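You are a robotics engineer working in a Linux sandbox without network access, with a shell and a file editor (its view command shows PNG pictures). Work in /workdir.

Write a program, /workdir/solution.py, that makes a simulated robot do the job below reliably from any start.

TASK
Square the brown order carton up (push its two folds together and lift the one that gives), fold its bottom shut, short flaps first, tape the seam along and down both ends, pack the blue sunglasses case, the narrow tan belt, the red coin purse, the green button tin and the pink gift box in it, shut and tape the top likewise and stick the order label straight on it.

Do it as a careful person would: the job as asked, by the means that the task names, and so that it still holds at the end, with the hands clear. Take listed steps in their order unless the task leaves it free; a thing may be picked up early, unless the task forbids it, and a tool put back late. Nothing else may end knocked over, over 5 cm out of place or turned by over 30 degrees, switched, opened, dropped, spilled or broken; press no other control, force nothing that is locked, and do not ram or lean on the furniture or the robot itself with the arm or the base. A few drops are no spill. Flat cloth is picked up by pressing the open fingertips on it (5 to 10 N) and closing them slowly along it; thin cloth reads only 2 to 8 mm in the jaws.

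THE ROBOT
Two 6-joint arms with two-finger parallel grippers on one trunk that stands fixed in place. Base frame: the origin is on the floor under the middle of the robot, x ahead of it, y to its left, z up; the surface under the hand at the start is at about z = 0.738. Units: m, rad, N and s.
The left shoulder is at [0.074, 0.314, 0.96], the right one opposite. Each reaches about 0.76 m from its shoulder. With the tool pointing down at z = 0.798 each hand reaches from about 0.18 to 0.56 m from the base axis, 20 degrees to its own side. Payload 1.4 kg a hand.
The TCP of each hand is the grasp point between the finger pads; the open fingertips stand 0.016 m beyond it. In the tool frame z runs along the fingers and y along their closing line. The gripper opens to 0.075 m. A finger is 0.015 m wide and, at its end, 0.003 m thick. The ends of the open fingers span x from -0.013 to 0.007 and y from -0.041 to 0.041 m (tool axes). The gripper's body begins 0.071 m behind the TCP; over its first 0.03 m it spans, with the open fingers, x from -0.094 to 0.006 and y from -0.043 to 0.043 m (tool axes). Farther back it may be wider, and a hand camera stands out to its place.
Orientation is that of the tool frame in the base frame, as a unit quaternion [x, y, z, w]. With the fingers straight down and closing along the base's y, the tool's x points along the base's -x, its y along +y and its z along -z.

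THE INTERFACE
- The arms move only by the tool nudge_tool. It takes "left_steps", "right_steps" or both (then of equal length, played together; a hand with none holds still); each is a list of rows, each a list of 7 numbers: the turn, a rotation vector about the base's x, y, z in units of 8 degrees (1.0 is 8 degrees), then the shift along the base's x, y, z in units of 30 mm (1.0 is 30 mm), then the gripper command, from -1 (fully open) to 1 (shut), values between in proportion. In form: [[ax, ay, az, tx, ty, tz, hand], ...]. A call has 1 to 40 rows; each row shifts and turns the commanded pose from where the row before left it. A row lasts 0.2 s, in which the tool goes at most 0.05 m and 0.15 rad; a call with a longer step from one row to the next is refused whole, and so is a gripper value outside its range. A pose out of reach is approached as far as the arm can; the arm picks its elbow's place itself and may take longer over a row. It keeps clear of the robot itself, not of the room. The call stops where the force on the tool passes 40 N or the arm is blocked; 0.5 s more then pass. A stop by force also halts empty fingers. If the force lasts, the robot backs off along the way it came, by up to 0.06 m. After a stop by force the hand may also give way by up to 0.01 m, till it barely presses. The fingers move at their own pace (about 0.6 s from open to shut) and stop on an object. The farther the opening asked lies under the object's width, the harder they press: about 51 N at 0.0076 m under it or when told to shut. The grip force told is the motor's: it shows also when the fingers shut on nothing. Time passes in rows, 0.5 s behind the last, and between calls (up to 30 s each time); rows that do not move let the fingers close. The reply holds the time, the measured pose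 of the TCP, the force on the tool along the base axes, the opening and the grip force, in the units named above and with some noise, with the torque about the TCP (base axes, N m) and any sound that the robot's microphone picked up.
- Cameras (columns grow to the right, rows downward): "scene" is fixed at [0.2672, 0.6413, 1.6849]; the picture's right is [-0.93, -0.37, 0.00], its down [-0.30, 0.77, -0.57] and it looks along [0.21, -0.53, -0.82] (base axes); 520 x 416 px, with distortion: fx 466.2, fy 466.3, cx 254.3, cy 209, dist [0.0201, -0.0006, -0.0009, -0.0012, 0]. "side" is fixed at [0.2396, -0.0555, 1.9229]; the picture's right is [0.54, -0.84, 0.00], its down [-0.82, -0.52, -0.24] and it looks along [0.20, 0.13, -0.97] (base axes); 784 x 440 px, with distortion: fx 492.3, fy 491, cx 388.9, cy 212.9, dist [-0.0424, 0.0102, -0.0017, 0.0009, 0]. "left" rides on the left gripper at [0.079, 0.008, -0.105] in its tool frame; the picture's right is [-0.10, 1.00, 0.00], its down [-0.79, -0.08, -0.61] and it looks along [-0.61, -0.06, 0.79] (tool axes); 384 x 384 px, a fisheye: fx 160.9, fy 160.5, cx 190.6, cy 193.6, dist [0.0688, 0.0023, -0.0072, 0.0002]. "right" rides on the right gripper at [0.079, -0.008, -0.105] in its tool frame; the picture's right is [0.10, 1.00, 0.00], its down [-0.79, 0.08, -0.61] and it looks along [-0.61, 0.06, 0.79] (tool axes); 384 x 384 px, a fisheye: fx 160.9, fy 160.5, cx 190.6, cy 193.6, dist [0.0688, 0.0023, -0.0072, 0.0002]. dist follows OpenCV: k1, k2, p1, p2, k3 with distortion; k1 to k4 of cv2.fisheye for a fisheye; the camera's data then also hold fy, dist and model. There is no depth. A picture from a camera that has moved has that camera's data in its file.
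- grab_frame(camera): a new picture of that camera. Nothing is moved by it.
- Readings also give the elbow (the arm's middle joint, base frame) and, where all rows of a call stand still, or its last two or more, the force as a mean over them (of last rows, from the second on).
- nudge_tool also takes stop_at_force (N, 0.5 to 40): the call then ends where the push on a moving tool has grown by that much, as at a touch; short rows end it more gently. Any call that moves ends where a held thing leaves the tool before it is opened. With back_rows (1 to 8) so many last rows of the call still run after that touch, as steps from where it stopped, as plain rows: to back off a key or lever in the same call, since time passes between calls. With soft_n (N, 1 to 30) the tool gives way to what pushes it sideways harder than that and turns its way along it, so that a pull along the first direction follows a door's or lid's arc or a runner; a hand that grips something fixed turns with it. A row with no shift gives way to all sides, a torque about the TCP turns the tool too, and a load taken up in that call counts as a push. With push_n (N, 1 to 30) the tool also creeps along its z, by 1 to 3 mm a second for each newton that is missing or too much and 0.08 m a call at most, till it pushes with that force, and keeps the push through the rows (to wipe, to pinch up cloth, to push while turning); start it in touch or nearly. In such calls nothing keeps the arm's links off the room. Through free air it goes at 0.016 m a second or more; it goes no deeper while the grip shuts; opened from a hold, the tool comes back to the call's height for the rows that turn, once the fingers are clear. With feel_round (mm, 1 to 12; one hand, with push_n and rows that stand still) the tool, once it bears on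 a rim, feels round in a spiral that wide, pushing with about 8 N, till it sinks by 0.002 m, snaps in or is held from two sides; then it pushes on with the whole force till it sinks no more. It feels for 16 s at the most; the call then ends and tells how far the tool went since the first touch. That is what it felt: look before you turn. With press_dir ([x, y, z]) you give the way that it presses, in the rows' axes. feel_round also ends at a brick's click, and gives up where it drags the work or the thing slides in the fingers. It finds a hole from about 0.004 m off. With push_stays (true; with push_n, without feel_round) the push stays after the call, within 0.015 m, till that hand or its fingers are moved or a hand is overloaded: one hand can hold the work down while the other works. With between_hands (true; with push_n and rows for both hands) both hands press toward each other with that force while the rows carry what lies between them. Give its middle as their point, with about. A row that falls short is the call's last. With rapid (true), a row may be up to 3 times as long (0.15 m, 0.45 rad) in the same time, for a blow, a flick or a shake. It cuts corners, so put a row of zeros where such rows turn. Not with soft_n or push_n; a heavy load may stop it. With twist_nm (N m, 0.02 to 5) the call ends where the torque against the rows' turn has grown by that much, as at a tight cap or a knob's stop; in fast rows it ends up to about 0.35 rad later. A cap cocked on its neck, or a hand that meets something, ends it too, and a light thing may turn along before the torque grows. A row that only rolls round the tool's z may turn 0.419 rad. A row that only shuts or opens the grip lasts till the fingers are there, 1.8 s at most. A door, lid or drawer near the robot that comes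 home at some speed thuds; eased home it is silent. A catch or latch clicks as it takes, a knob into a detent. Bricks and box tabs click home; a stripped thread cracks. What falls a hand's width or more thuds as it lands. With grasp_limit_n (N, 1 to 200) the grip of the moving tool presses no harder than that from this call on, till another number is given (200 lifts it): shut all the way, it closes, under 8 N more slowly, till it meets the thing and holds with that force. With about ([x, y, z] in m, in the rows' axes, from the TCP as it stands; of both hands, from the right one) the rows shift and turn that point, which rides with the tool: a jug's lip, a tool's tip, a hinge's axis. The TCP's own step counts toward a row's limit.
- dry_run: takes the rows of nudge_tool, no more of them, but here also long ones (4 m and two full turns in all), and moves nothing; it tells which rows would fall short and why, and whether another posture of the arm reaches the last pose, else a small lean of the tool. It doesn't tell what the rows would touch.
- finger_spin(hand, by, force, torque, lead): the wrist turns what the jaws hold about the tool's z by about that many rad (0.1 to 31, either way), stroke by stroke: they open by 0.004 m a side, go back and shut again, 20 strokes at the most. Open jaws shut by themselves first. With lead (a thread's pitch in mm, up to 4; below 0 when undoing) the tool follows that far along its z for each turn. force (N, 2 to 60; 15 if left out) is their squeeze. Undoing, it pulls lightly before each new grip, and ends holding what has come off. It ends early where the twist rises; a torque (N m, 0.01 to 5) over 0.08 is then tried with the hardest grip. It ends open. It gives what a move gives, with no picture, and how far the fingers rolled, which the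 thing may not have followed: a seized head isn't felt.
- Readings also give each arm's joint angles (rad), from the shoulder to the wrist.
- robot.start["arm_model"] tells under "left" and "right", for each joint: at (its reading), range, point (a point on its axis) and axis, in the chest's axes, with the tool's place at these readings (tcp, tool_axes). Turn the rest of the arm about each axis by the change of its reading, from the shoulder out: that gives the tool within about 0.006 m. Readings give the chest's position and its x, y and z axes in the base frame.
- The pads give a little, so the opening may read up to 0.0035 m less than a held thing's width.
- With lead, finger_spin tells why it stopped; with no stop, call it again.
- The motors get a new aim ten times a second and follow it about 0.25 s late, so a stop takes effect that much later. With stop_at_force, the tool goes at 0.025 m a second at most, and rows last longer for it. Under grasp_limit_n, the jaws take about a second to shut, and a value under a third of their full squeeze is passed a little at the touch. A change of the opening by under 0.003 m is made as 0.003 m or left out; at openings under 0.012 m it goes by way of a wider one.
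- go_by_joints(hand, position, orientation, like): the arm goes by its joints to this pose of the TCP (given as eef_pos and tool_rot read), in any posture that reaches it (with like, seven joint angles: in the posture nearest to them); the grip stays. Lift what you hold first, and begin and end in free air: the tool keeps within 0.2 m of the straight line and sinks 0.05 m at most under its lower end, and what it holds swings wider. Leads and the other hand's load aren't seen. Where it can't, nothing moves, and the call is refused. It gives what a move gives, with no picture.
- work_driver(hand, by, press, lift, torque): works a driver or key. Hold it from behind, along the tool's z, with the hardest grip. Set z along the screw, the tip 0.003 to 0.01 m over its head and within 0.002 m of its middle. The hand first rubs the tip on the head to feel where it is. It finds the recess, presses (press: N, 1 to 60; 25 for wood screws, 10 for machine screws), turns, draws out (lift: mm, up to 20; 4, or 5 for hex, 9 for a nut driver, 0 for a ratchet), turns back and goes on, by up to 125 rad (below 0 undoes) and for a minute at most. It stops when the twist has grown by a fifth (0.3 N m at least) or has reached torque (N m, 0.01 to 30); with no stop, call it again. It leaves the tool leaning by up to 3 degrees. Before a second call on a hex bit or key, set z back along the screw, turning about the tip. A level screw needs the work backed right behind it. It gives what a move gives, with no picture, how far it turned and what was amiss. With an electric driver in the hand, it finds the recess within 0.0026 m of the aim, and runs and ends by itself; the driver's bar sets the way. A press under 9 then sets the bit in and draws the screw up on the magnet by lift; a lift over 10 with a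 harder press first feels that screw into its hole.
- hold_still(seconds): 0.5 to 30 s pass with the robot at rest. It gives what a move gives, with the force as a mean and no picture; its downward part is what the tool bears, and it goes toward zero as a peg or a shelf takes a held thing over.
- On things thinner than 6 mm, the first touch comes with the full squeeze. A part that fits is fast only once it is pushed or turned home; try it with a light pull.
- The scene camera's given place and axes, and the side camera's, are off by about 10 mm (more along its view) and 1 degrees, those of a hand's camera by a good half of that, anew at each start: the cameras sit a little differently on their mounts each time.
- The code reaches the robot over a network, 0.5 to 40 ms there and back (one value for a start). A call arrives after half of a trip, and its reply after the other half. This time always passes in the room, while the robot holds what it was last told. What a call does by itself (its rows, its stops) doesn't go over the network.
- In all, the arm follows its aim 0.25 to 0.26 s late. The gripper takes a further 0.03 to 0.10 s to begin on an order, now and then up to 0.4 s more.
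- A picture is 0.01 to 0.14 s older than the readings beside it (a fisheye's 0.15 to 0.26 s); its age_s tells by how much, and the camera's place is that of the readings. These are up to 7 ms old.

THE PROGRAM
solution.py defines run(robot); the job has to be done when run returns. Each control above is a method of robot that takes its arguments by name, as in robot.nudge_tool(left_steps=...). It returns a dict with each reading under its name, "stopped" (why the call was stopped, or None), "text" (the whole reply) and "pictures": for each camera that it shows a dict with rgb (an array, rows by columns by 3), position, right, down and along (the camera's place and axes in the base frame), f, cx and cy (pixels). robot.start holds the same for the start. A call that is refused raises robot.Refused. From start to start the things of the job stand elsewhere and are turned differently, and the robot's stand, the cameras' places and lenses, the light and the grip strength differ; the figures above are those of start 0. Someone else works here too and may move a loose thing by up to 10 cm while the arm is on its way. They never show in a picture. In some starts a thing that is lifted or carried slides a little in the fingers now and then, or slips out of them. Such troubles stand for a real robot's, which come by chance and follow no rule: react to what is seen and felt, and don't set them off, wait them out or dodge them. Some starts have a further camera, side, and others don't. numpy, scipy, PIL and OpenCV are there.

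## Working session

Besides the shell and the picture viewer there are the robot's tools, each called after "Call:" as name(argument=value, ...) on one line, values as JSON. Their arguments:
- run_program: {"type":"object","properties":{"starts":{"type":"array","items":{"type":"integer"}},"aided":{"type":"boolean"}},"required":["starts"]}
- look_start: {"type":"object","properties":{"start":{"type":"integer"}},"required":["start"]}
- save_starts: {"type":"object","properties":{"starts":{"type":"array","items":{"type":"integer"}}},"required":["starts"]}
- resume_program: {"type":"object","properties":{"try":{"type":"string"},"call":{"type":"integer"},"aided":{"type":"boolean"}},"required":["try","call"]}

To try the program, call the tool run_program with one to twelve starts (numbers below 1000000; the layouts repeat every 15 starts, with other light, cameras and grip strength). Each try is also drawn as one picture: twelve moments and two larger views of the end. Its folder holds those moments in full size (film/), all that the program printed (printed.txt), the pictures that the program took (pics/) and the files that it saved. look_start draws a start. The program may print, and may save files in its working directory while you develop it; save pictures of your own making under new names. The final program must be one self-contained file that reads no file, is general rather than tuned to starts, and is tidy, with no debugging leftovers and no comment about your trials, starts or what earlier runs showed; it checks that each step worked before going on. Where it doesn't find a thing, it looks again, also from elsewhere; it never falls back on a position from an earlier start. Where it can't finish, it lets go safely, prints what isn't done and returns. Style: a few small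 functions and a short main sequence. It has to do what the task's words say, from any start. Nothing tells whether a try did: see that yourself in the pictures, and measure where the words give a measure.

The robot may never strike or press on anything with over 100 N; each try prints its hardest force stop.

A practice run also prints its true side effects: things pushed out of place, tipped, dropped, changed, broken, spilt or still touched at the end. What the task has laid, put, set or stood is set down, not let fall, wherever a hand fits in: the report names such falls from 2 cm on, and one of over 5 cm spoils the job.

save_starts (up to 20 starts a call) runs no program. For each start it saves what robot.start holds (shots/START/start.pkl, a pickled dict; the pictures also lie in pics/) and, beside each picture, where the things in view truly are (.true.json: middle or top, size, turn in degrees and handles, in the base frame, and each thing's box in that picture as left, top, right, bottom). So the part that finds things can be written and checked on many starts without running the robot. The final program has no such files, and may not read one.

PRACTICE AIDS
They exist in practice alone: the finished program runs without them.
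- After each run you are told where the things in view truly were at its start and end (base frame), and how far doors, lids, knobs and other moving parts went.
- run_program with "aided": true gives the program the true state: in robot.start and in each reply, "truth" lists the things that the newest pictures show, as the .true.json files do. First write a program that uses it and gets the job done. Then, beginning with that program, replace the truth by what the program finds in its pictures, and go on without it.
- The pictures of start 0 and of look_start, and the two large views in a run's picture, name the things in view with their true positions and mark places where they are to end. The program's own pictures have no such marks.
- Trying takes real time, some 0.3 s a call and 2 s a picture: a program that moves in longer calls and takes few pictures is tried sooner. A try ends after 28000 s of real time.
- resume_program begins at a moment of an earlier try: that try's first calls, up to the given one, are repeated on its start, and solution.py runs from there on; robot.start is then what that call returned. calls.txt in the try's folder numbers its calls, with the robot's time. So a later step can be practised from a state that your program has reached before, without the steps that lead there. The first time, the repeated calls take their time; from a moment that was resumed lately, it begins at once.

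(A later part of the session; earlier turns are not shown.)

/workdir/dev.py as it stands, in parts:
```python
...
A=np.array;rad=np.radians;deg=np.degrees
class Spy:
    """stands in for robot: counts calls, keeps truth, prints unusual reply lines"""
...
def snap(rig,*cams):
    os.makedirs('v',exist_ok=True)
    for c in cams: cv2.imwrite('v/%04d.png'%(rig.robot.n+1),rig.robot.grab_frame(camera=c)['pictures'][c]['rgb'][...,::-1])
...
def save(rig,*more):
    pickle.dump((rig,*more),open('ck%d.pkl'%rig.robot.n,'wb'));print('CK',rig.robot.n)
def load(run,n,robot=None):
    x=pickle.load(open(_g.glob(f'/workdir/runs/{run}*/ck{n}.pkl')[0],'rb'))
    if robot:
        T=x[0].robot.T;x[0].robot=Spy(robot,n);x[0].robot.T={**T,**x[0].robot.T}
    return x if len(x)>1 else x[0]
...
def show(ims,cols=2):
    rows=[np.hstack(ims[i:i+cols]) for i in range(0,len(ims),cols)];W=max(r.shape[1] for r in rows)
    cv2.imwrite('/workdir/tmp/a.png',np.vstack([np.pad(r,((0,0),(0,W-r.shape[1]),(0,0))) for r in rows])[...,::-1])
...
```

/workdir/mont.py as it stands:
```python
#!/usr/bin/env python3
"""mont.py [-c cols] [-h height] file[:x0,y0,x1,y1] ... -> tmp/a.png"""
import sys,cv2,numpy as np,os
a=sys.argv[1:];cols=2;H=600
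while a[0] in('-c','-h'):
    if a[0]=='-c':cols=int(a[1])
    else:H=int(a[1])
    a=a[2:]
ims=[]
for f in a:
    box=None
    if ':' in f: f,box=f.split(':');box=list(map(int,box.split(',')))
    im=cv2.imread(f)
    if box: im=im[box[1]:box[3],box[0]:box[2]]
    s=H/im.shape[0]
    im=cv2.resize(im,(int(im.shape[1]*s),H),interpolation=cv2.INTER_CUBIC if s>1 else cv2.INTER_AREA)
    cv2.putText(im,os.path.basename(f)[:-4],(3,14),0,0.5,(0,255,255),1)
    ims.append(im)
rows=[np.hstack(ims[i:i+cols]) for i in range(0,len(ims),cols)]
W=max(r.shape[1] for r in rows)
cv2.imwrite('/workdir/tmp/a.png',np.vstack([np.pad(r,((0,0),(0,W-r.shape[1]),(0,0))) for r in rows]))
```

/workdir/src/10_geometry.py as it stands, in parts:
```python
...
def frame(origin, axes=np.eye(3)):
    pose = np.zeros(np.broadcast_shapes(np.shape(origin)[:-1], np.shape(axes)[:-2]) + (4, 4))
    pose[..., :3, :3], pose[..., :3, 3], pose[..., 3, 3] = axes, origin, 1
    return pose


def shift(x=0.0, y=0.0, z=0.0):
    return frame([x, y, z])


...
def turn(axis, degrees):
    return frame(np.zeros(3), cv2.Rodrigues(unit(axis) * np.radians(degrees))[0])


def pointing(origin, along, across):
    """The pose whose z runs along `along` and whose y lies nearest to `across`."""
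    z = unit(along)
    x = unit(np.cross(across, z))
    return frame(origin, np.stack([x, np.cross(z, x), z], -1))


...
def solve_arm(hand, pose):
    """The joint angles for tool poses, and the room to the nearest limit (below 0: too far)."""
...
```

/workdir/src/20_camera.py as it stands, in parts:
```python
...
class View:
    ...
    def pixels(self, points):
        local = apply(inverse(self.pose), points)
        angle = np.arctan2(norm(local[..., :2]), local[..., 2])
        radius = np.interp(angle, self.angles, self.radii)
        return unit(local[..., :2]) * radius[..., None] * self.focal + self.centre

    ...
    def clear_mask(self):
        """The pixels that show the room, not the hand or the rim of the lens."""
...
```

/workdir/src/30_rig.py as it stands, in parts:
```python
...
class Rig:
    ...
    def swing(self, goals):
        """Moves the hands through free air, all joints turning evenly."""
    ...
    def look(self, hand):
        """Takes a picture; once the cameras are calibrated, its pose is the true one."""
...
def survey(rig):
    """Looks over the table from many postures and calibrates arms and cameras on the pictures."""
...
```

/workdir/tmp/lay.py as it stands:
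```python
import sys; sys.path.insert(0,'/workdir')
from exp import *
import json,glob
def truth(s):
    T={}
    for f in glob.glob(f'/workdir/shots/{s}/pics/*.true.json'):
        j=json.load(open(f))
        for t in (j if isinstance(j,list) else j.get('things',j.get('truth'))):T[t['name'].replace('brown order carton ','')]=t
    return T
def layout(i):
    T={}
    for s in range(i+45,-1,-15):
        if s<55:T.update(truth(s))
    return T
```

```bash
cd /workdir && cat > solution.py <<'E'
import sys; sys.path.insert(0,'/workdir')
from exp import *
def run(robot):
    rig=Rig(Spy(robot));survey(rig);snap(rig,'scene');save(rig)
    T=rig.robot.T
    def over(h,p,d):
        C=A([frame(p)@turn(Z,az)@turn(Y,-l)@pointing([0,0,d],-Z,Y)@turn(Y,14)@shift(-.079,0,.105) for l in (10,20,30,40,50) for az in(0,-30,30,-60,60)])
        return C[np.argmax(solve_arm(h,C)[1]>.1)]
    for a,b in(('blue sunglasses case','red tape gun'),('pink gift box','order label')):
        rig.swing({LEFT:over(LEFT,T[a]['centre'],.26),RIGHT:over(RIGHT,T[b]['centre'],.26)});rig.look(LEFT);rig.look(RIGHT)
    rig.swing({h:pointing([.3,.6*SIDE[h],1.35],[0,SIDE[h],1],X) for h in HANDS})
E
```

```text
(no output)
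```

Call:
run_program(starts=[15,16,17,18,20,21,22,24,25,26,28,29], aided=true)

```text
start 15: the program ran to its end; ended at 39 s after 32 calls; force stops 0; side effects: none; picture: runs/052_start15/film.png
truly, at the start (base frame, m): brown order carton middle [0.472, 0.035, 0.732], turned -72.0 degrees; blue sunglasses case middle [0.592, 0.384, 0.751], turned -170.0 degrees; brown order carton inside top [0.43, 0.021, 0.819], turned -72.0 degrees; narrow tan belt middle [0.651, 0.309, 0.748], turned -173.0 degrees; red coin purse middle [0.543, 0.465, 0.746], turned -168.0 degrees; green button tin middle [0.552, 0.297, 0.746], turned -153.0 degrees; pink gift box middle [0.637, 0.476, 0.749], turned -179.0 degrees; order label middle [0.49, -0.502, 0.805], turned -101.0 degrees; brown order carton front bottom flap middle [0.383, 0.005, 0.732], turned to 0.0 degrees (shut 90.0, open 0.0); brown order carton left bottom flap middle [0.376, 0.04, 0.739], turned to 0.0 degrees (shut 90.0, open 0.0); brown order carton back bottom flap middle [0.437, -0.156, 0.742], turned to 0.0 degrees (shut 90.0, open 0.0); brown order carton left wall middle [0.461, 0.068, 0.739], turned to 2.0 degrees (shut 90.0, open 0.0); brown order carton right bottom flap middle [0.451, -0.188, 0.735], turned to -0.0 degrees (shut 90.0, open 0.0); brown order carton back wall middle [0.526, -0.126, 0.742], turned to 178.0 degrees (shut 90.0, open 0.0); brown order carton left top flap middle [0.546, 0.097, 0.739], turned to 0.0 degrees (shut 90.0, open 0.0); brown order carton front top flap middle [0.561, 0.065, 0.732], turned to 0.0 degrees (shut 90.0, open 0.0)
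truly, at the end (base frame, m): brown order carton middle [0.472, 0.035, 0.732], turned -72.0 degrees; blue sunglasses case middle [0.592, 0.384, 0.751], turned -170.0 degrees; brown order carton inside top [0.43, 0.021, 0.819], turned -72.0 degrees; narrow tan belt middle [0.651, 0.309, 0.748], turned -173.0 degrees; red coin purse middle [0.543, 0.465, 0.746], turned -168.0 degrees; green button tin middle [0.552, 0.297, 0.746], turned -153.0 degrees; pink gift box middle [0.637, 0.476, 0.749], turned -179.0 degrees; order label middle [0.49, -0.502, 0.805], turned -101.0 degrees
truly, parts that move: brown order carton front bottom flap turns from 90 (shut) to 0 (open) degrees: 0 at the start, 0 to 0 on the way, 0 at the end; brown order carton left bottom flap turns from 90 (shut) to 0 (open) degrees: 0 at the start, 0 to 0 on the way, 0 at the end; brown order carton back bottom flap turns from 90 (shut) to 0 (open) degrees: 0 at the start, 0 to 0 on the way, 0 at the end; brown order carton left wall turns from 90 (shut) to 0 (open) degrees: 2 at the start, 2 to 2 on the way, 2 at the end; brown order carton right bottom flap turns from 90 (shut) to 0 (open) degrees: -0 at the start, -0 to -0 on the way, -0 at the end; brown order carton back wall turns from 90 (shut) to 0 (open) degrees: 178 at the start, 178 to 178 on the way, 178 at the end; brown order carton left top flap turns from 90 (shut) to 0 (open) degrees: 0 at the start, 0 to 0 on the way, 0 at the end; brown order carton front top flap turns from 90 (shut) to 0 (open) degrees: 0 at the start, 0 to 0 on the way, 0 at the end
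CK 25
!! reach left 36 37 -0.41 [-0.727  0.085  2.063 -1.561  2.127  2.47 ]

start 16: the program ran to its end; ended at 37 s after 32 calls; force stops 0; side effects: none; picture: runs/052_start16/film.png
truly, at the start (base frame, m): blue sunglasses case middle [0.58, 0.314, 0.77], turned 55.0 degrees; brown order carton inside top [0.42, 0.014, 0.838], turned -122.0 degrees; narrow tan belt middle [0.485, 0.326, 0.767], turned 52.0 degrees; red coin purse middle [0.672, 0.293, 0.765], turned 57.0 degrees; green button tin middle [0.547, 0.404, 0.765], turned 72.0 degrees; pink gift box middle [0.614, 0.218, 0.769], turned 46.0 degrees; order label middle [0.454, -0.646, 0.825], turned -74.0 degrees; brown order carton back bottom flap middle [0.288, -0.104, 0.761], turned to 0.0 degrees (shut 90.0, open 0.0); brown order carton right bottom flap middle [0.273, -0.136, 0.754], turned to -0.0 degrees (shut 90.0, open 0.0); brown order carton back wall middle [0.368, -0.154, 0.761], turned to 178.0 degrees (shut 90.0, open 0.0); brown order carton front bottom flap middle [0.378, 0.04, 0.751], turned to 0.0 degrees (shut 90.0, open 0.0); brown order carton left bottom flap middle [0.4, 0.068, 0.758], turned to 0.0 degrees (shut 90.0, open 0.0); brown order carton back top flap middle [0.447, -0.203, 0.761], turned to 0.0 degrees (shut 90.0, open 0.0); brown order carton left wall middle [0.476, 0.02, 0.758], turned to 2.0 degrees (shut 90.0, open 0.0); brown order carton front top flap middle [0.537, -0.059, 0.751], turned to 0.0 degrees (shut 90.0, open 0.0); brown order carton left top flap middle [0.552, -0.027, 0.758], turned to 0.0 degrees (shut 90.0, open 0.0)
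truly, at the end (base frame, m): brown order carton middle [0.457, -0.01, 0.751], turned -122.0 degrees; blue sunglasses case middle [0.58, 0.314, 0.77], turned 55.0 degrees; brown order carton inside top [0.42, 0.014, 0.838], turned -122.0 degrees; narrow tan belt middle [0.485, 0.326, 0.767], turned 52.0 degrees; red coin purse middle [0.672, 0.293, 0.765], turned 57.0 degrees; green button tin middle [0.547, 0.404, 0.765], turned 72.0 degrees; pink gift box middle [0.614, 0.218, 0.769], turned 46.0 degrees; order label middle [0.454, -0.646, 0.825], turned -74.0 degrees
truly, parts that move: brown order carton back bottom flap turns from 90 (shut) to 0 (open) degrees: 0 at the start, 0 to 0 on the way, 0 at the end; brown order carton right bottom flap turns from 90 (shut) to 0 (open) degrees: -0 at the start, -0 to -0 on the way, -0 at the end; brown order carton back wall turns from 90 (shut) to 0 (open) degrees: 178 at the start, 178 to 178 on the way, 178 at the end; brown order carton front bottom flap turns from 90 (shut) to 0 (open) degrees: 0 at the start, 0 to 0 on the way, 0 at the end; brown order carton left bottom flap turns from 90 (shut) to 0 (open) degrees: 0 at the start, 0 to 0 on the way, 0 at the end; brown order carton back top flap turns from 90 (shut) to 0 (open) degrees: 0 at the start, 0 to 0 on the way, 0 at the end; brown order carton left wall turns from 90 (shut) to 0 (open) degrees: 2 at the start, 2 to 2 on the way, 2 at the end; brown order carton front top flap turns from 90 (shut) to 0 (open) degrees: 0 at the start, 0 to 0 on the way, 0 at the end
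CK 25
!! reach left 34 35 -0.41 [-0.727  0.085  2.063 -1.561  2.127  2.47 ]

start 17: the program ran to its end; ended at 41 s after 32 calls; force stops 0; side effects: none; picture: runs/052_start17/film.png
truly, at the start (base frame, m): brown order carton middle [0.393, 0.117, 0.738], turned -79.0 degrees; blue sunglasses case middle [0.454, 0.428, 0.757], turned 132.0 degrees; brown order carton inside top [0.349, 0.109, 0.824], turned -79.0 degrees; narrow tan belt middle [0.422, 0.337, 0.754], turned 129.0 degrees; red coin purse middle [0.495, 0.513, 0.752], turned 134.0 degrees; green button tin middle [0.359, 0.415, 0.751], turned 149.0 degrees; pink gift box middle [0.555, 0.439, 0.755], turned 123.0 degrees; order label middle [0.429, -0.47, 0.811], turned -97.0 degrees; brown order carton back bottom flap middle [0.332, -0.067, 0.747], turned to 0.0 degrees (shut 90.0, open 0.0); brown order carton front bottom flap middle [0.301, 0.099, 0.738], turned to 0.0 degrees (shut 90.0, open 0.0); brown order carton left bottom flap middle [0.298, 0.135, 0.744], turned to 0.0 degrees (shut 90.0, open 0.0); brown order carton back wall middle [0.425, -0.05, 0.747], turned to 178.0 degrees (shut 90.0, open 0.0); brown order carton left wall middle [0.387, 0.151, 0.744], turned to 2.0 degrees (shut 90.0, open 0.0); brown order carton back top flap middle [0.517, -0.033, 0.747], turned to 0.0 degrees (shut 90.0, open 0.0); brown order carton front top flap middle [0.486, 0.134, 0.738], turned to 0.0 degrees (shut 90.0, open 0.0); brown order carton left top flap middle [0.475, 0.168, 0.744], turned to 0.0 degrees (shut 90.0, open 0.0)
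truly, at the end (base frame, m): brown order carton middle [0.393, 0.117, 0.738], turned -79.0 degrees; blue sunglasses case middle [0.454, 0.428, 0.757], turned 132.0 degrees; brown order carton inside top [0.349, 0.109, 0.824], turned -79.0 degrees; narrow tan belt middle [0.422, 0.337, 0.754], turned 129.0 degrees; red coin purse middle [0.495, 0.513, 0.752], turned 134.0 degrees; green button tin middle [0.359, 0.415, 0.751], turned 149.0 degrees; pink gift box middle [0.555, 0.439, 0.755], turned 123.0 degrees; order label middle [0.429, -0.47, 0.811], turned -97.0 degrees
truly, parts that move: brown order carton back bottom flap turns from 90 (shut) to 0 (open) degrees: 0 at the start, 0 to 0 on the way, 0 at the end; brown order carton front bottom flap turns from 90 (shut) to 0 (open) degrees: 0 at the start, 0 to 0 on the way, 0 at the end; brown order carton left bottom flap turns from 90 (shut) to 0 (open) degrees: 0 at the start, 0 to 0 on the way, 0 at the end; brown order carton back wall turns from 90 (shut) to 0 (open) degrees: 178 at the start, 178 to 178 on the way, 178 at the end; brown order carton left wall turns from 90 (shut) to 0 (open) degrees: 2 at the start, 2 to 2 on the way, 2 at the end; brown order carton back top flap turns from 90 (shut) to 0 (open) degrees: 0 at the start, 0 to 0 on the way, 0 at the end; brown order carton front top flap turns from 90 (shut) to 0 (open) degrees: 0 at the start, 0 to 0 on the way, 0 at the end; brown order carton left top flap turns from 90 (shut) to 0 (open) degrees: 0 at the start, 0 to 0 on the way, 0 at the end
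CK 25
!! reach left 37 38 -0.41 [-0.727  0.085  2.063 -1.561  2.127  2.47 ]

start 18: the program ran to its end; ended at 39 s after 33 calls; force stops 0; side effects: none; picture: runs/052_start18/film.png
truly, at the start (base frame, m): brown order carton middle [0.477, 0.017, 0.744], turned -99.0 degrees; blue sunglasses case middle [0.559, 0.337, 0.763], turned -46.0 degrees; brown order carton inside top [0.433, 0.024, 0.83], turned -99.0 degrees; narrow tan belt middle [0.588, 0.429, 0.76], turned -49.0 degrees; red coin purse middle [0.521, 0.25, 0.758], turned -44.0 degrees; green button tin middle [0.654, 0.354, 0.757], turned -29.0 degrees; pink gift box middle [0.458, 0.322, 0.761], turned -55.0 degrees; order label middle [0.363, -0.558, 0.817], turned -117.0 degrees; red tape gun middle [0.438, -0.396, 0.771], turned -6.0 degrees; label feeder middle [0.386, -0.569, 0.779], turned -117.0 degrees; brown order carton right bottom flap middle [0.357, -0.171, 0.747], turned to -0.0 degrees (shut 90.0, open 0.0); brown order carton back bottom flap middle [0.358, -0.136, 0.753], turned to 0.0 degrees (shut 90.0, open 0.0); brown order carton back wall middle [0.451, -0.151, 0.753], turned to 178.0 degrees (shut 90.0, open 0.0); brown order carton back top flap middle [0.544, -0.165, 0.753], turned to 0.0 degrees (shut 90.0, open 0.0); cream picking tray middle [0.557, 0.335, 0.748], turned -49.0 degrees
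truly, at the end (base frame, m): brown order carton middle [0.477, 0.017, 0.744], turned -99.0 degrees; blue sunglasses case middle [0.559, 0.337, 0.763], turned -46.0 degrees; brown order carton inside top [0.433, 0.024, 0.83], turned -99.0 degrees; narrow tan belt middle [0.588, 0.429, 0.76], turned -49.0 degrees; red coin purse middle [0.521, 0.25, 0.758], turned -44.0 degrees; green button tin middle [0.654, 0.354, 0.757], turned -29.0 degrees; pink gift box middle [0.458, 0.322, 0.761], turned -55.0 degrees; order label middle [0.363, -0.558, 0.817], turned -117.0 degrees
truly, parts that move: brown order carton right bottom flap turns from 90 (shut) to 0 (open) degrees: -0 at the start, -0 to -0 on the way, -0 at the end; brown order carton back bottom flap turns from 90 (shut) to 0 (open) degrees: 0 at the start, 0 to 0 on the way, 0 at the end; brown order carton back wall turns from 90 (shut) to 0 (open) degrees: 178 at the start, 178 to 178 on the way, 178 at the end; brown order carton back top flap turns from 90 (shut) to 0 (open) degrees: 0 at the start, 0 to 0 on the way, 0 at the end; brown order carton right wall turns from 90 (shut) to 0 (open) degrees: 2 at the start, 2 to 2 on the way, 2 at the end; brown order carton left bottom flap turns from 90 (shut) to 0 (open) degrees: 0 at the start, 0 to 0 on the way, 0 at the end; brown order carton right top flap turns from 90 (shut) to 0 (open) degrees: -0 at the start, -0 to -0 on the way, -0 at the end; brown order carton left wall turns from 90 (shut) to 0 (open) degrees: 2 at the start, 2 to 2 on the way, 2 at the end
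CK 25
!! reach left 45 46 -0.41 [-0.727  0.085  2.063 -1.561  2.127  2.47 ]

start 20: the program ran to its end; ended at 40 s after 33 calls; force stops 0; side effects: none; picture: runs/052_start20/film.png
truly, at the start (base frame, m): brown order carton middle [0.414, 0.082, 0.75], turned -78.0 degrees; blue sunglasses case middle [0.458, 0.41, 0.77], turned 26.0 degrees; brown order carton inside top [0.371, 0.073, 0.837], turned -78.0 degrees; narrow tan belt middle [0.38, 0.467, 0.767], turned 23.0 degrees; red coin purse middle [0.529, 0.347, 0.765], turned 28.0 degrees; green button tin middle [0.473, 0.505, 0.764], turned 43.0 degrees; pink gift box middle [0.441, 0.31, 0.768], turned 17.0 degrees; order label middle [0.483, -0.529, 0.824], turned -102.0 degrees; brown order carton back bottom flap middle [0.357, -0.103, 0.76], turned to 0.0 degrees (shut 90.0, open 0.0); brown order carton front bottom flap middle [0.322, 0.064, 0.75], turned to 0.0 degrees (shut 90.0, open 0.0); brown order carton left bottom flap middle [0.319, 0.099, 0.757], turned to 0.0 degrees (shut 90.0, open 0.0); brown order carton back wall middle [0.448, -0.084, 0.76], turned to 178.0 degrees (shut 90.0, open 0.0); brown order carton left wall middle [0.407, 0.117, 0.757], turned to 2.0 degrees (shut 90.0, open 0.0); brown order carton back top flap middle [0.54, -0.065, 0.76], turned to 0.0 degrees (shut 90.0, open 0.0); brown order carton front top flap middle [0.506, 0.101, 0.75], turned to 0.0 degrees (shut 90.0, open 0.0); brown order carton left top flap middle [0.495, 0.135, 0.757], turned to 0.0 degrees (shut 90.0, open 0.0)
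truly, at the end (base frame, m): brown order carton middle [0.414, 0.082, 0.75], turned -78.0 degrees; blue sunglasses case middle [0.458, 0.41, 0.77], turned 26.0 degrees; brown order carton inside top [0.371, 0.073, 0.837], turned -78.0 degrees; narrow tan belt middle [0.38, 0.467, 0.767], turned 23.0 degrees; red coin purse middle [0.529, 0.347, 0.765], turned 28.0 degrees; green button tin middle [0.473, 0.505, 0.764], turned 43.0 degrees; pink gift box middle [0.441, 0.31, 0.768], turned 17.0 degrees; order label middle [0.483, -0.529, 0.824], turned -102.0 degrees
truly, parts that move: brown order carton back bottom flap turns from 90 (shut) to 0 (open) degrees: 0 at the start, 0 to 0 on the way, 0 at the end; brown order carton front bottom flap turns from 90 (shut) to 0 (open) degrees: 0 at the start, 0 to 0 on the way, 0 at the end; brown order carton left bottom flap turns from 90 (shut) to 0 (open) degrees: 0 at the start, 0 to 0 on the way, 0 at the end; brown order carton back wall turns from 90 (shut) to 0 (open) degrees: 178 at the start, 178 to 178 on the way, 178 at the end; brown order carton left wall turns from 90 (shut) to 0 (open) degrees: 2 at the start, 2 to 2 on the way, 2 at the end; brown order carton back top flap turns from 90 (shut) to 0 (open) degrees: 0 at the start, 0 to 0 on the way, 0 at the end; brown order carton front top flap turns from 90 (shut) to 0 (open) degrees: 0 at the start, 0 to 0 on the way, 0 at the end; brown order carton left top flap turns from 90 (shut) to 0 (open) degrees: 0 at the start, 0 to 0 on the way, 0 at the end
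CK 25
!! reach left 41 42 -0.41 [-0.727  0.085  2.063 -1.561  2.127  2.47 ]

start 21: the program ran to its end; ended at 44 s after 33 calls; force stops 0; side effects: none; picture: runs/052_start21/film.png
truly, at the start (base frame, m): brown order carton middle [0.425, 0.238, 0.742], turned -64.0 degrees; blue sunglasses case middle [0.5, 0.589, 0.761], turned 24.0 degrees; brown order carton inside top [0.385, 0.218, 0.829], turned -64.0 degrees; narrow tan belt middle [0.423, 0.647, 0.758], turned 21.0 degrees; red coin purse middle [0.568, 0.524, 0.756], turned 26.0 degrees; green button tin middle [0.516, 0.684, 0.756], turned 41.0 degrees; pink gift box middle [0.48, 0.489, 0.759], turned 15.0 degrees; order label middle [0.55, -0.355, 0.815], turned -52.0 degrees; brown order carton back bottom flap middle [0.415, 0.044, 0.752], turned to 0.0 degrees (shut 90.0, open 0.0); brown order carton front bottom flap middle [0.34, 0.197, 0.742], turned to 0.0 degrees (shut 90.0, open 0.0); brown order carton left bottom flap middle [0.329, 0.23, 0.749], turned to 0.0 degrees (shut 90.0, open 0.0); brown order carton back wall middle [0.499, 0.085, 0.752], turned to 178.0 degrees (shut 90.0, open 0.0); brown order carton left wall middle [0.409, 0.269, 0.749], turned to 2.0 degrees (shut 90.0, open 0.0); cream picking tray middle [0.501, 0.587, 0.746], turned 21.0 degrees; brown order carton back top flap middle [0.584, 0.126, 0.752], turned to 0.0 degrees (shut 90.0, open 0.0); brown order carton front top flap middle [0.509, 0.279, 0.742], turned to 0.0 degrees (shut 90.0, open 0.0)
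truly, at the end (base frame, m): brown order carton middle [0.425, 0.238, 0.742], turned -64.0 degrees; blue sunglasses case middle [0.5, 0.589, 0.761], turned 24.0 degrees; brown order carton inside top [0.385, 0.218, 0.829], turned -64.0 degrees; narrow tan belt middle [0.423, 0.647, 0.758], turned 21.0 degrees; red coin purse middle [0.568, 0.524, 0.756], turned 26.0 degrees; green button tin middle [0.516, 0.684, 0.756], turned 41.0 degrees; pink gift box middle [0.48, 0.489, 0.759], turned 15.0 degrees; order label middle [0.55, -0.355, 0.815], turned -52.0 degrees
truly, parts that move: brown order carton back bottom flap turns from 90 (shut) to 0 (open) degrees: 0 at the start, 0 to 0 on the way, 0 at the end; brown order carton front bottom flap turns from 90 (shut) to 0 (open) degrees: 0 at the start, 0 to 0 on the way, 0 at the end; brown order carton left bottom flap turns from 90 (shut) to 0 (open) degrees: 0 at the start, 0 to 0 on the way, 0 at the end; brown order carton back wall turns from 90 (shut) to 0 (open) degrees: 178 at the start, 178 to 178 on the way, 178 at the end; brown order carton left wall turns from 90 (shut) to 0 (open) degrees: 2 at the start, 2 to 2 on the way, 2 at the end; brown order carton back top flap turns from 90 (shut) to 0 (open) degrees: 0 at the start, 0 to 0 on the way, 0 at the end; brown order carton front top flap turns from 90 (shut) to 0 (open) degrees: 0 at the start, 0 to 0 on the way, 0 at the end; brown order carton left top flap turns from 90 (shut) to 0 (open) degrees: 0 at the start, 0 to 0 on the way, 0 at the end
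CK 25
!! reach left 46 47 -0.41 [-0.727  0.085  2.063 -1.561  2.127  2.47 ]

start 22: the program ran to its end; ended at 39 s after 32 calls; force stops 0; side effects: none; picture: runs/052_start22/film.png
truly, at the start (base frame, m): brown order carton middle [0.501, 0.057, 0.751], turned -109.0 degrees; blue sunglasses case middle [0.617, 0.435, 0.77], turned -176.0 degrees; brown order carton inside top [0.459, 0.072, 0.837], turned -109.0 degrees; narrow tan belt middle [0.669, 0.354, 0.767], turned -179.0 degrees; red coin purse middle [0.575, 0.52, 0.765], turned -174.0 degrees; green button tin middle [0.569, 0.352, 0.764], turned -159.0 degrees; pink gift box middle [0.67, 0.522, 0.768], turned 175.0 degrees; order label middle [0.553, -0.482, 0.824], turned -120.0 degrees; brown order carton back bottom flap middle [0.357, -0.073, 0.76], turned to 0.0 degrees (shut 90.0, open 0.0); brown order carton right bottom flap middle [0.349, -0.107, 0.754], turned to -0.0 degrees (shut 90.0, open 0.0); brown order carton back wall middle [0.445, -0.103, 0.76], turned to 178.0 degrees (shut 90.0, open 0.0); brown order carton front bottom flap middle [0.412, 0.088, 0.751], turned to 0.0 degrees (shut 90.0, open 0.0); brown order carton left bottom flap middle [0.427, 0.12, 0.758], turned to 0.0 degrees (shut 90.0, open 0.0); brown order carton back top flap middle [0.534, -0.134, 0.76], turned to 0.0 degrees (shut 90.0, open 0.0); brown order carton left wall middle [0.512, 0.09, 0.758], turned to 2.0 degrees (shut 90.0, open 0.0); brown order carton front top flap middle [0.59, 0.027, 0.751], turned to 0.0 degrees (shut 90.0, open 0.0)
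truly, at the end (base frame, m): brown order carton middle [0.501, 0.057, 0.751], turned -109.0 degrees; blue sunglasses case middle [0.617, 0.435, 0.77], turned -176.0 degrees; brown order carton inside top [0.459, 0.072, 0.837], turned -109.0 degrees; narrow tan belt middle [0.669, 0.354, 0.767], turned -179.0 degrees; red coin purse middle [0.575, 0.52, 0.765], turned -174.0 degrees; green button tin middle [0.569, 0.352, 0.764], turned -159.0 degrees; pink gift box middle [0.67, 0.522, 0.768], turned 175.0 degrees; order label middle [0.553, -0.482, 0.824], turned -120.0 degrees
truly, parts that move: brown order carton back bottom flap turns from 90 (shut) to 0 (open) degrees: 0 at the start, 0 to 0 on the way, 0 at the end; brown order carton right bottom flap turns from 90 (shut) to 0 (open) degrees: -0 at the start, -0 to -0 on the way, -0 at the end; brown order carton back wall turns from 90 (shut) to 0 (open) degrees: 178 at the start, 178 to 178 on the way, 178 at the end; brown order carton front bottom flap turns from 90 (shut) to 0 (open) degrees: 0 at the start, 0 to 0 on the way, 0 at the end; brown order carton left bottom flap turns from 90 (shut) to 0 (open) degrees: 0 at the start, 0 to 0 on the way, 0 at the end; brown order carton back top flap turns from 90 (shut) to 0 (open) degrees: 0 at the start, 0 to 0 on the way, 0 at the end; brown order carton left wall turns from 90 (shut) to 0 (open) degrees: 2 at the start, 2 to 2 on the way, 2 at the end; brown order carton front top flap turns from 90 (shut) to 0 (open) degrees: 0 at the start, 0 to 0 on the way, 0 at the end
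CK 25
!! reach left 36 37 -0.41 [-0.727  0.085  2.063 -1.561  2.127  2.47 ]

start 24: the program ran to its end; ended at 43 s after 33 calls; force stops 0; side effects: none; picture: runs/052_start24/film.png
truly, at the start (base frame, m): brown order carton middle [0.434, 0.182, 0.743], turned -58.0 degrees; blue sunglasses case middle [0.631, 0.539, 0.762], turned -95.0 degrees; brown order carton inside top [0.397, 0.158, 0.83], turned -58.0 degrees; narrow tan belt middle [0.719, 0.577, 0.759], turned -98.0 degrees; red coin purse middle [0.54, 0.512, 0.757], turned -93.0 degrees; green button tin middle [0.705, 0.478, 0.757], turned -78.0 degrees; pink gift box middle [0.554, 0.606, 0.76], turned -104.0 degrees; order label middle [0.37, -0.442, 0.816], turned -81.0 degrees; brown order carton front bottom flap middle [0.355, 0.132, 0.743], turned to 0.0 degrees (shut 90.0, open 0.0); brown order carton left bottom flap middle [0.339, 0.164, 0.75], turned to 0.0 degrees (shut 90.0, open 0.0); brown order carton back bottom flap middle [0.446, -0.011, 0.753], turned to 0.0 degrees (shut 90.0, open 0.0); brown order carton left wall middle [0.415, 0.212, 0.75], turned to 2.0 degrees (shut 90.0, open 0.0); brown order carton back wall middle [0.525, 0.039, 0.753], turned to 178.0 degrees (shut 90.0, open 0.0); brown order carton left top flap middle [0.492, 0.26, 0.75], turned to 0.0 degrees (shut 90.0, open 0.0); brown order carton front top flap middle [0.514, 0.232, 0.743], turned to 0.0 degrees (shut 90.0, open 0.0); brown order carton back top flap middle [0.604, 0.089, 0.753], turned to 0.0 degrees (shut 90.0, open 0.0)
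truly, at the end (base frame, m): brown order carton middle [0.434, 0.182, 0.743], turned -58.0 degrees; blue sunglasses case middle [0.631, 0.539, 0.762], turned -95.0 degrees; brown order carton inside top [0.397, 0.158, 0.83], turned -58.0 degrees; narrow tan belt middle [0.719, 0.577, 0.759], turned -98.0 degrees; red coin purse middle [0.54, 0.512, 0.757], turned -93.0 degrees; green button tin middle [0.705, 0.478, 0.757], turned -78.0 degrees; pink gift box middle [0.554, 0.606, 0.76], turned -104.0 degrees; order label middle [0.37, -0.442, 0.816], turned -81.0 degrees
truly, parts that move: brown order carton front bottom flap turns from 90 (shut) to 0 (open) degrees: 0 at the start, 0 to 0 on the way, 0 at the end; brown order carton left bottom flap turns from 90 (shut) to 0 (open) degrees: 0 at the start, 0 to 0 on the way, 0 at the end; brown order carton back bottom flap turns from 90 (shut) to 0 (open) degrees: 0 at the start, 0 to 0 on the way, 0 at the end; brown order carton left wall turns from 90 (shut) to 0 (open) degrees: 2 at the start, 2 to 2 on the way, 2 at the end; brown order carton back wall turns from 90 (shut) to 0 (open) degrees: 178 at the start, 178 to 178 on the way, 178 at the end; brown order carton left top flap turns from 90 (shut) to 0 (open) degrees: 0 at the start, 0 to 0 on the way, 0 at the end; brown order carton front top flap turns from 90 (shut) to 0 (open) degrees: 0 at the start, 0 to 0 on the way, 0 at the end; brown order carton back top flap turns from 90 (shut) to 0 (open) degrees: 0 at the start, 0 to 0 on the way, 0 at the end
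CK 25
!! reach left 40 41 -0.41 [-0.727  0.085  2.063 -1.561  2.127  2.47 ]

start 25: the program ran to its end; ended at 41 s after 32 calls; force stops 0; side effects: none; picture: runs/052_start25/film.png
truly, at the start (base frame, m): brown order carton middle [0.434, 0.142, 0.749], turned -60.0 degrees; blue sunglasses case middle [0.417, 0.552, 0.768], turned 114.0 degrees; brown order carton inside top [0.395, 0.119, 0.835], turned -60.0 degrees; narrow tan belt middle [0.359, 0.475, 0.765], turned 111.0 degrees; red coin purse middle [0.482, 0.62, 0.763], turned 116.0 degrees; green button tin middle [0.322, 0.568, 0.762], turned 131.0 degrees; pink gift box middle [0.517, 0.532, 0.766], turned 105.0 degrees; order label middle [0.477, -0.394, 0.822], turned -98.0 degrees; brown order carton front bottom flap middle [0.353, 0.095, 0.749], turned to 0.0 degrees (shut 90.0, open 0.0); brown order carton left bottom flap middle [0.339, 0.127, 0.756], turned to 0.0 degrees (shut 90.0, open 0.0); brown order carton back bottom flap middle [0.439, -0.052, 0.758], turned to 0.0 degrees (shut 90.0, open 0.0); brown order carton right bottom flap middle [0.46, -0.08, 0.752], turned to -0.0 degrees (shut 90.0, open 0.0); brown order carton left wall middle [0.416, 0.172, 0.756], turned to 2.0 degrees (shut 90.0, open 0.0); brown order carton back wall middle [0.52, -0.004, 0.758], turned to 178.0 degrees (shut 90.0, open 0.0); red tape gun middle [0.421, -0.249, 0.776], turned 1.0 degrees; cream picking tray middle [0.42, 0.553, 0.753], turned 111.0 degrees
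truly, at the end (base frame, m): brown order carton middle [0.434, 0.142, 0.749], turned -60.0 degrees; blue sunglasses case middle [0.417, 0.552, 0.768], turned 114.0 degrees; brown order carton inside top [0.395, 0.119, 0.835], turned -60.0 degrees; narrow tan belt middle [0.359, 0.475, 0.765], turned 111.0 degrees; red coin purse middle [0.482, 0.62, 0.763], turned 116.0 degrees; green button tin middle [0.322, 0.568, 0.762], turned 131.0 degrees; pink gift box middle [0.517, 0.532, 0.766], turned 105.0 degrees; order label middle [0.477, -0.394, 0.822], turned -98.0 degrees
truly, parts that move: brown order carton front bottom flap turns from 90 (shut) to 0 (open) degrees: 0 at the start, 0 to 0 on the way, 0 at the end; brown order carton left bottom flap turns from 90 (shut) to 0 (open) degrees: 0 at the start, 0 to 0 on the way, 0 at the end; brown order carton back bottom flap turns from 90 (shut) to 0 (open) degrees: 0 at the start, 0 to 0 on the way, 0 at the end; brown order carton right bottom flap turns from 90 (shut) to 0 (open) degrees: -0 at the start, -0 to -0 on the way, -0 at the end; brown order carton left wall turns from 90 (shut) to 0 (open) degrees: 2 at the start, 2 to 2 on the way, 2 at the end; brown order carton back wall turns from 90 (shut) to 0 (open) degrees: 178 at the start, 178 to 178 on the way, 178 at the end; brown order carton left top flap turns from 90 (shut) to 0 (open) degrees: 0 at the start, 0 to 0 on the way, 0 at the end; brown order carton front top flap turns from 90 (shut) to 0 (open) degrees: 0 at the start, 0 to 0 on the way, 0 at the end
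CK 25
!! reach left 39 40 -0.41 [-0.727  0.085  2.063 -1.561  2.127  2.47 ]

start 26: the program ran to its end; ended at 42 s after 33 calls; force stops 0; side effects: none; picture: runs/052_start26/film.png
truly, at the start (base frame, m): brown order carton middle [0.486, 0.133, 0.735], turned -70.0 degrees; blue sunglasses case middle [0.595, 0.466, 0.754], turned -68.0 degrees; brown order carton inside top [0.444, 0.117, 0.822], turned -70.0 degrees; narrow tan belt middle [0.657, 0.54, 0.751], turned -71.0 degrees; red coin purse middle [0.527, 0.401, 0.749], turned -66.0 degrees; green button tin middle [0.689, 0.446, 0.749], turned -51.0 degrees; pink gift box middle [0.496, 0.491, 0.752], turned -77.0 degrees; order label middle [0.613, -0.443, 0.808], turned -55.0 degrees; brown order carton front bottom flap middle [0.398, 0.101, 0.735], turned to 0.0 degrees (shut 90.0, open 0.0); brown order carton left bottom flap middle [0.39, 0.135, 0.742], turned to 0.0 degrees (shut 90.0, open 0.0); brown order carton back bottom flap middle [0.457, -0.059, 0.745], turned to 0.0 degrees (shut 90.0, open 0.0); brown order carton left wall middle [0.474, 0.166, 0.742], turned to 2.0 degrees (shut 90.0, open 0.0); brown order carton back wall middle [0.545, -0.027, 0.745], turned to 178.0 degrees (shut 90.0, open 0.0); brown order carton left top flap middle [0.559, 0.197, 0.742], turned to 0.0 degrees (shut 90.0, open 0.0); brown order carton front top flap middle [0.574, 0.165, 0.735], turned to 0.0 degrees (shut 90.0, open 0.0); cream picking tray middle [0.592, 0.465, 0.739], turned -71.0 degrees
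truly, at the end (base frame, m): brown order carton middle [0.486, 0.133, 0.735], turned -70.0 degrees; blue sunglasses case middle [0.595, 0.466, 0.754], turned -68.0 degrees; brown order carton inside top [0.444, 0.117, 0.822], turned -70.0 degrees; narrow tan belt middle [0.657, 0.54, 0.751], turned -71.0 degrees; red coin purse middle [0.527, 0.401, 0.749], turned -66.0 degrees; green button tin middle [0.689, 0.446, 0.749], turned -51.0 degrees; pink gift box middle [0.496, 0.491, 0.752], turned -77.0 degrees; order label middle [0.613, -0.443, 0.808], turned -55.0 degrees
truly, parts that move: brown order carton front bottom flap turns from 90 (shut) to 0 (open) degrees: 0 at the start, 0 to 0 on the way, 0 at the end; brown order carton left bottom flap turns from 90 (shut) to 0 (open) degrees: 0 at the start, 0 to 0 on the way, 0 at the end; brown order carton back bottom flap turns from 90 (shut) to 0 (open) degrees: 0 at the start, 0 to 0 on the way, 0 at the end; brown order carton left wall turns from 90 (shut) to 0 (open) degrees: 2 at the start, 2 to 2 on the way, 2 at the end; brown order carton back wall turns from 90 (shut) to 0 (open) degrees: 178 at the start, 178 to 178 on the way, 178 at the end; brown order carton left top flap turns from 90 (shut) to 0 (open) degrees: 0 at the start, 0 to 0 on the way, 0 at the end; brown order carton front top flap turns from 90 (shut) to 0 (open) degrees: 0 at the start, 0 to 0 on the way, 0 at the end; brown order carton right bottom flap turns from 90 (shut) to 0 (open) degrees: -0 at the start, -0 to -0 on the way, -0 at the end
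CK 25
!! reach left 43 44 -0.41 [-0.727  0.085  2.063 -1.561  2.127  2.47 ]

start 28: the program ran to its end; ended at 39 s after 32 calls; force stops 0; side effects: none; picture: runs/052_start28/film.png
truly, at the start (base frame, m): blue sunglasses case middle [0.588, 0.422, 0.768], turned 101.0 degrees; brown order carton inside top [0.482, 0.123, 0.836], turned -92.0 degrees; narrow tan belt middle [0.514, 0.36, 0.765], turned 98.0 degrees; red coin purse middle [0.667, 0.474, 0.763], turned 103.0 degrees; green button tin middle [0.499, 0.459, 0.763], turned 118.0 degrees; pink gift box middle [0.681, 0.38, 0.766], turned 92.0 degrees; order label middle [0.55, -0.449, 0.822], turned -92.0 degrees; brown order carton back bottom flap middle [0.428, -0.045, 0.759], turned to 0.0 degrees (shut 90.0, open 0.0); brown order carton right bottom flap middle [0.431, -0.081, 0.752], turned to -0.0 degrees (shut 90.0, open 0.0); brown order carton front bottom flap middle [0.433, 0.124, 0.749], turned to 0.0 degrees (shut 90.0, open 0.0); brown order carton left bottom flap middle [0.438, 0.159, 0.756], turned to 0.0 degrees (shut 90.0, open 0.0); brown order carton back wall middle [0.522, -0.048, 0.759], turned to 178.0 degrees (shut 90.0, open 0.0); brown order carton right wall middle [0.521, -0.083, 0.752], turned to 2.0 degrees (shut 90.0, open 0.0); brown order carton left wall middle [0.527, 0.157, 0.756], turned to 2.0 degrees (shut 90.0, open 0.0); brown order carton back top flap middle [0.616, -0.05, 0.759], turned to 0.0 degrees (shut 90.0, open 0.0); brown order carton right top flap middle [0.611, -0.085, 0.752], turned to -0.0 degrees (shut 90.0, open 0.0)
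truly, at the end (base frame, m): brown order carton middle [0.527, 0.122, 0.749], turned -92.0 degrees; blue sunglasses case middle [0.588, 0.422, 0.768], turned 101.0 degrees; brown order carton inside top [0.482, 0.123, 0.836], turned -92.0 degrees; narrow tan belt middle [0.514, 0.36, 0.765], turned 98.0 degrees; red coin purse middle [0.667, 0.474, 0.763], turned 103.0 degrees; green button tin middle [0.499, 0.459, 0.763], turned 118.0 degrees; pink gift box middle [0.681, 0.38, 0.766], turned 92.0 degrees; order label middle [0.55, -0.449, 0.822], turned -92.0 degrees
truly, parts that move: brown order carton back bottom flap turns from 90 (shut) to 0 (open) degrees: 0 at the start, 0 to 0 on the way, 0 at the end; brown order carton right bottom flap turns from 90 (shut) to 0 (open) degrees: -0 at the start, -0 to -0 on the way, -0 at the end; brown order carton front bottom flap turns from 90 (shut) to 0 (open) degrees: 0 at the start, 0 to 0 on the way, 0 at the end; brown order carton left bottom flap turns from 90 (shut) to 0 (open) degrees: 0 at the start, 0 to 0 on the way, 0 at the end; brown order carton back wall turns from 90 (shut) to 0 (open) degrees: 178 at the start, 178 to 178 on the way, 178 at the end; brown order carton right wall turns from 90 (shut) to 0 (open) degrees: 2 at the start, 2 to 2 on the way, 2 at the end; brown order carton left wall turns from 90 (shut) to 0 (open) degrees: 2 at the start, 2 to 2 on the way, 2 at the end; brown order carton back top flap turns from 90 (shut) to 0 (open) degrees: 0 at the start, 0 to 0 on the way, 0 at the end
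CK 25
!! reach left 33 34 -0.41 [-0.727  0.085  2.063 -1.561  2.127  2.47 ]

start 29: the program ran to its end; ended at 38 s after 32 calls; force stops 0; side effects: none; picture: runs/052_start29/film.png
truly, at the start (base frame, m): blue sunglasses case middle [0.502, 0.279, 0.763], turned 86.0 degrees; brown order carton inside top [0.423, 0.012, 0.831], turned -114.0 degrees; narrow tan belt middle [0.414, 0.24, 0.76], turned 83.0 degrees; red coin purse middle [0.592, 0.307, 0.758], turned 88.0 degrees; green button tin middle [0.427, 0.339, 0.758], turned 103.0 degrees; pink gift box middle [0.58, 0.213, 0.761], turned 77.0 degrees; order label middle [0.471, -0.57, 0.817], turned -86.0 degrees; red tape gun middle [0.457, -0.401, 0.771], turned -7.0 degrees; label feeder middle [0.496, -0.568, 0.78], turned -86.0 degrees; brown order carton right wall middle [0.382, -0.194, 0.747], turned to 2.0 degrees (shut 90.0, open 0.0); brown order carton right bottom flap middle [0.299, -0.158, 0.747], turned to -0.0 degrees (shut 90.0, open 0.0); brown order carton back wall middle [0.396, -0.162, 0.754], turned to 178.0 degrees (shut 90.0, open 0.0); brown order carton back top flap middle [0.482, -0.199, 0.754], turned to 0.0 degrees (shut 90.0, open 0.0); brown order carton back bottom flap middle [0.31, -0.124, 0.754], turned to 0.0 degrees (shut 90.0, open 0.0); cream picking tray middle [0.504, 0.278, 0.748], turned 83.0 degrees
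truly, at the end (base frame, m): brown order carton middle [0.464, -0.006, 0.744], turned -114.0 degrees; blue sunglasses case middle [0.502, 0.279, 0.763], turned 86.0 degrees; brown order carton inside top [0.423, 0.012, 0.831], turned -114.0 degrees; narrow tan belt middle [0.414, 0.24, 0.76], turned 83.0 degrees; red coin purse middle [0.592, 0.307, 0.758], turned 88.0 degrees; green button tin middle [0.427, 0.339, 0.758], turned 103.0 degrees; pink gift box middle [0.58, 0.213, 0.761], turned 77.0 degrees; order label middle [0.471, -0.57, 0.817], turned -86.0 degrees
truly, parts that move: brown order carton right wall turns from 90 (shut) to 0 (open) degrees: 2 at the start, 2 to 2 on the way, 2 at the end; brown order carton right bottom flap turns from 90 (shut) to 0 (open) degrees: -0 at the start, -0 to -0 on the way, -0 at the end; brown order carton back wall turns from 90 (shut) to 0 (open) degrees: 178 at the start, 178 to 178 on the way, 178 at the end; brown order carton back top flap turns from 90 (shut) to 0 (open) degrees: 0 at the start, 0 to 0 on the way, 0 at the end; brown order carton back bottom flap turns from 90 (shut) to 0 (open) degrees: 0 at the start, 0 to 0 on the way, 0 at the end; brown order carton right top flap turns from 90 (shut) to 0 (open) degrees: -0 at the start, -0 to -0 on the way, -0 at the end; brown order carton left bottom flap turns from 90 (shut) to 0 (open) degrees: 0 at the start, 0 to 0 on the way, 0 at the end; brown order carton front bottom flap turns from 90 (shut) to 0 (open) degrees: 0 at the start, 0 to 0 on the way, 0 at the end
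CK 25
!! reach left 35 36 -0.41 [-0.727  0.085  2.063 -1.561  2.127  2.47 ]
```

```bash
cd /workdir && cat > tmp/t.py <<'E'
from lay import *
ims=[]
for s in (15,16,17,18,20,21,22,24,25,26,28,29):
    rig=load(f'052_start{s}',25);z=rig.robot.T['brown order carton']['foot_top_z'][0]
    x,y=np.meshgrid(np.arange(1.0,.1,-.004),np.arange(.85,-.85,-.004),indexing='ij');P=np.stack([x,y,0*x+z],-1);L=[]
    for v in rig.references:
        p=v.pixels(P).astype(np.float32);im=cv2.remap(v.rgb,p[...,0],p[...,1],1).astype(np.float32)
        im[cv2.remap(v.clear_mask(),p[...,0],p[...,1],0)==0]=np.nan;L.append(im)
    ims.append(np.nan_to_num(np.nanmedian(L,0)).astype(np.uint8))
show(ims,4)
E
cd tmp && python3 t.py 2>/dev/null; cp a.png b.png; cd ..; python3 mont.py -c 6 -h 300 $(for s in 15 16 21 24 26 29; do ls runs/052_start$s/v/*.png | tail -4 | head -3| sed 's/$/:60,10,320,270/'; done)
```

```text
(no output)
```

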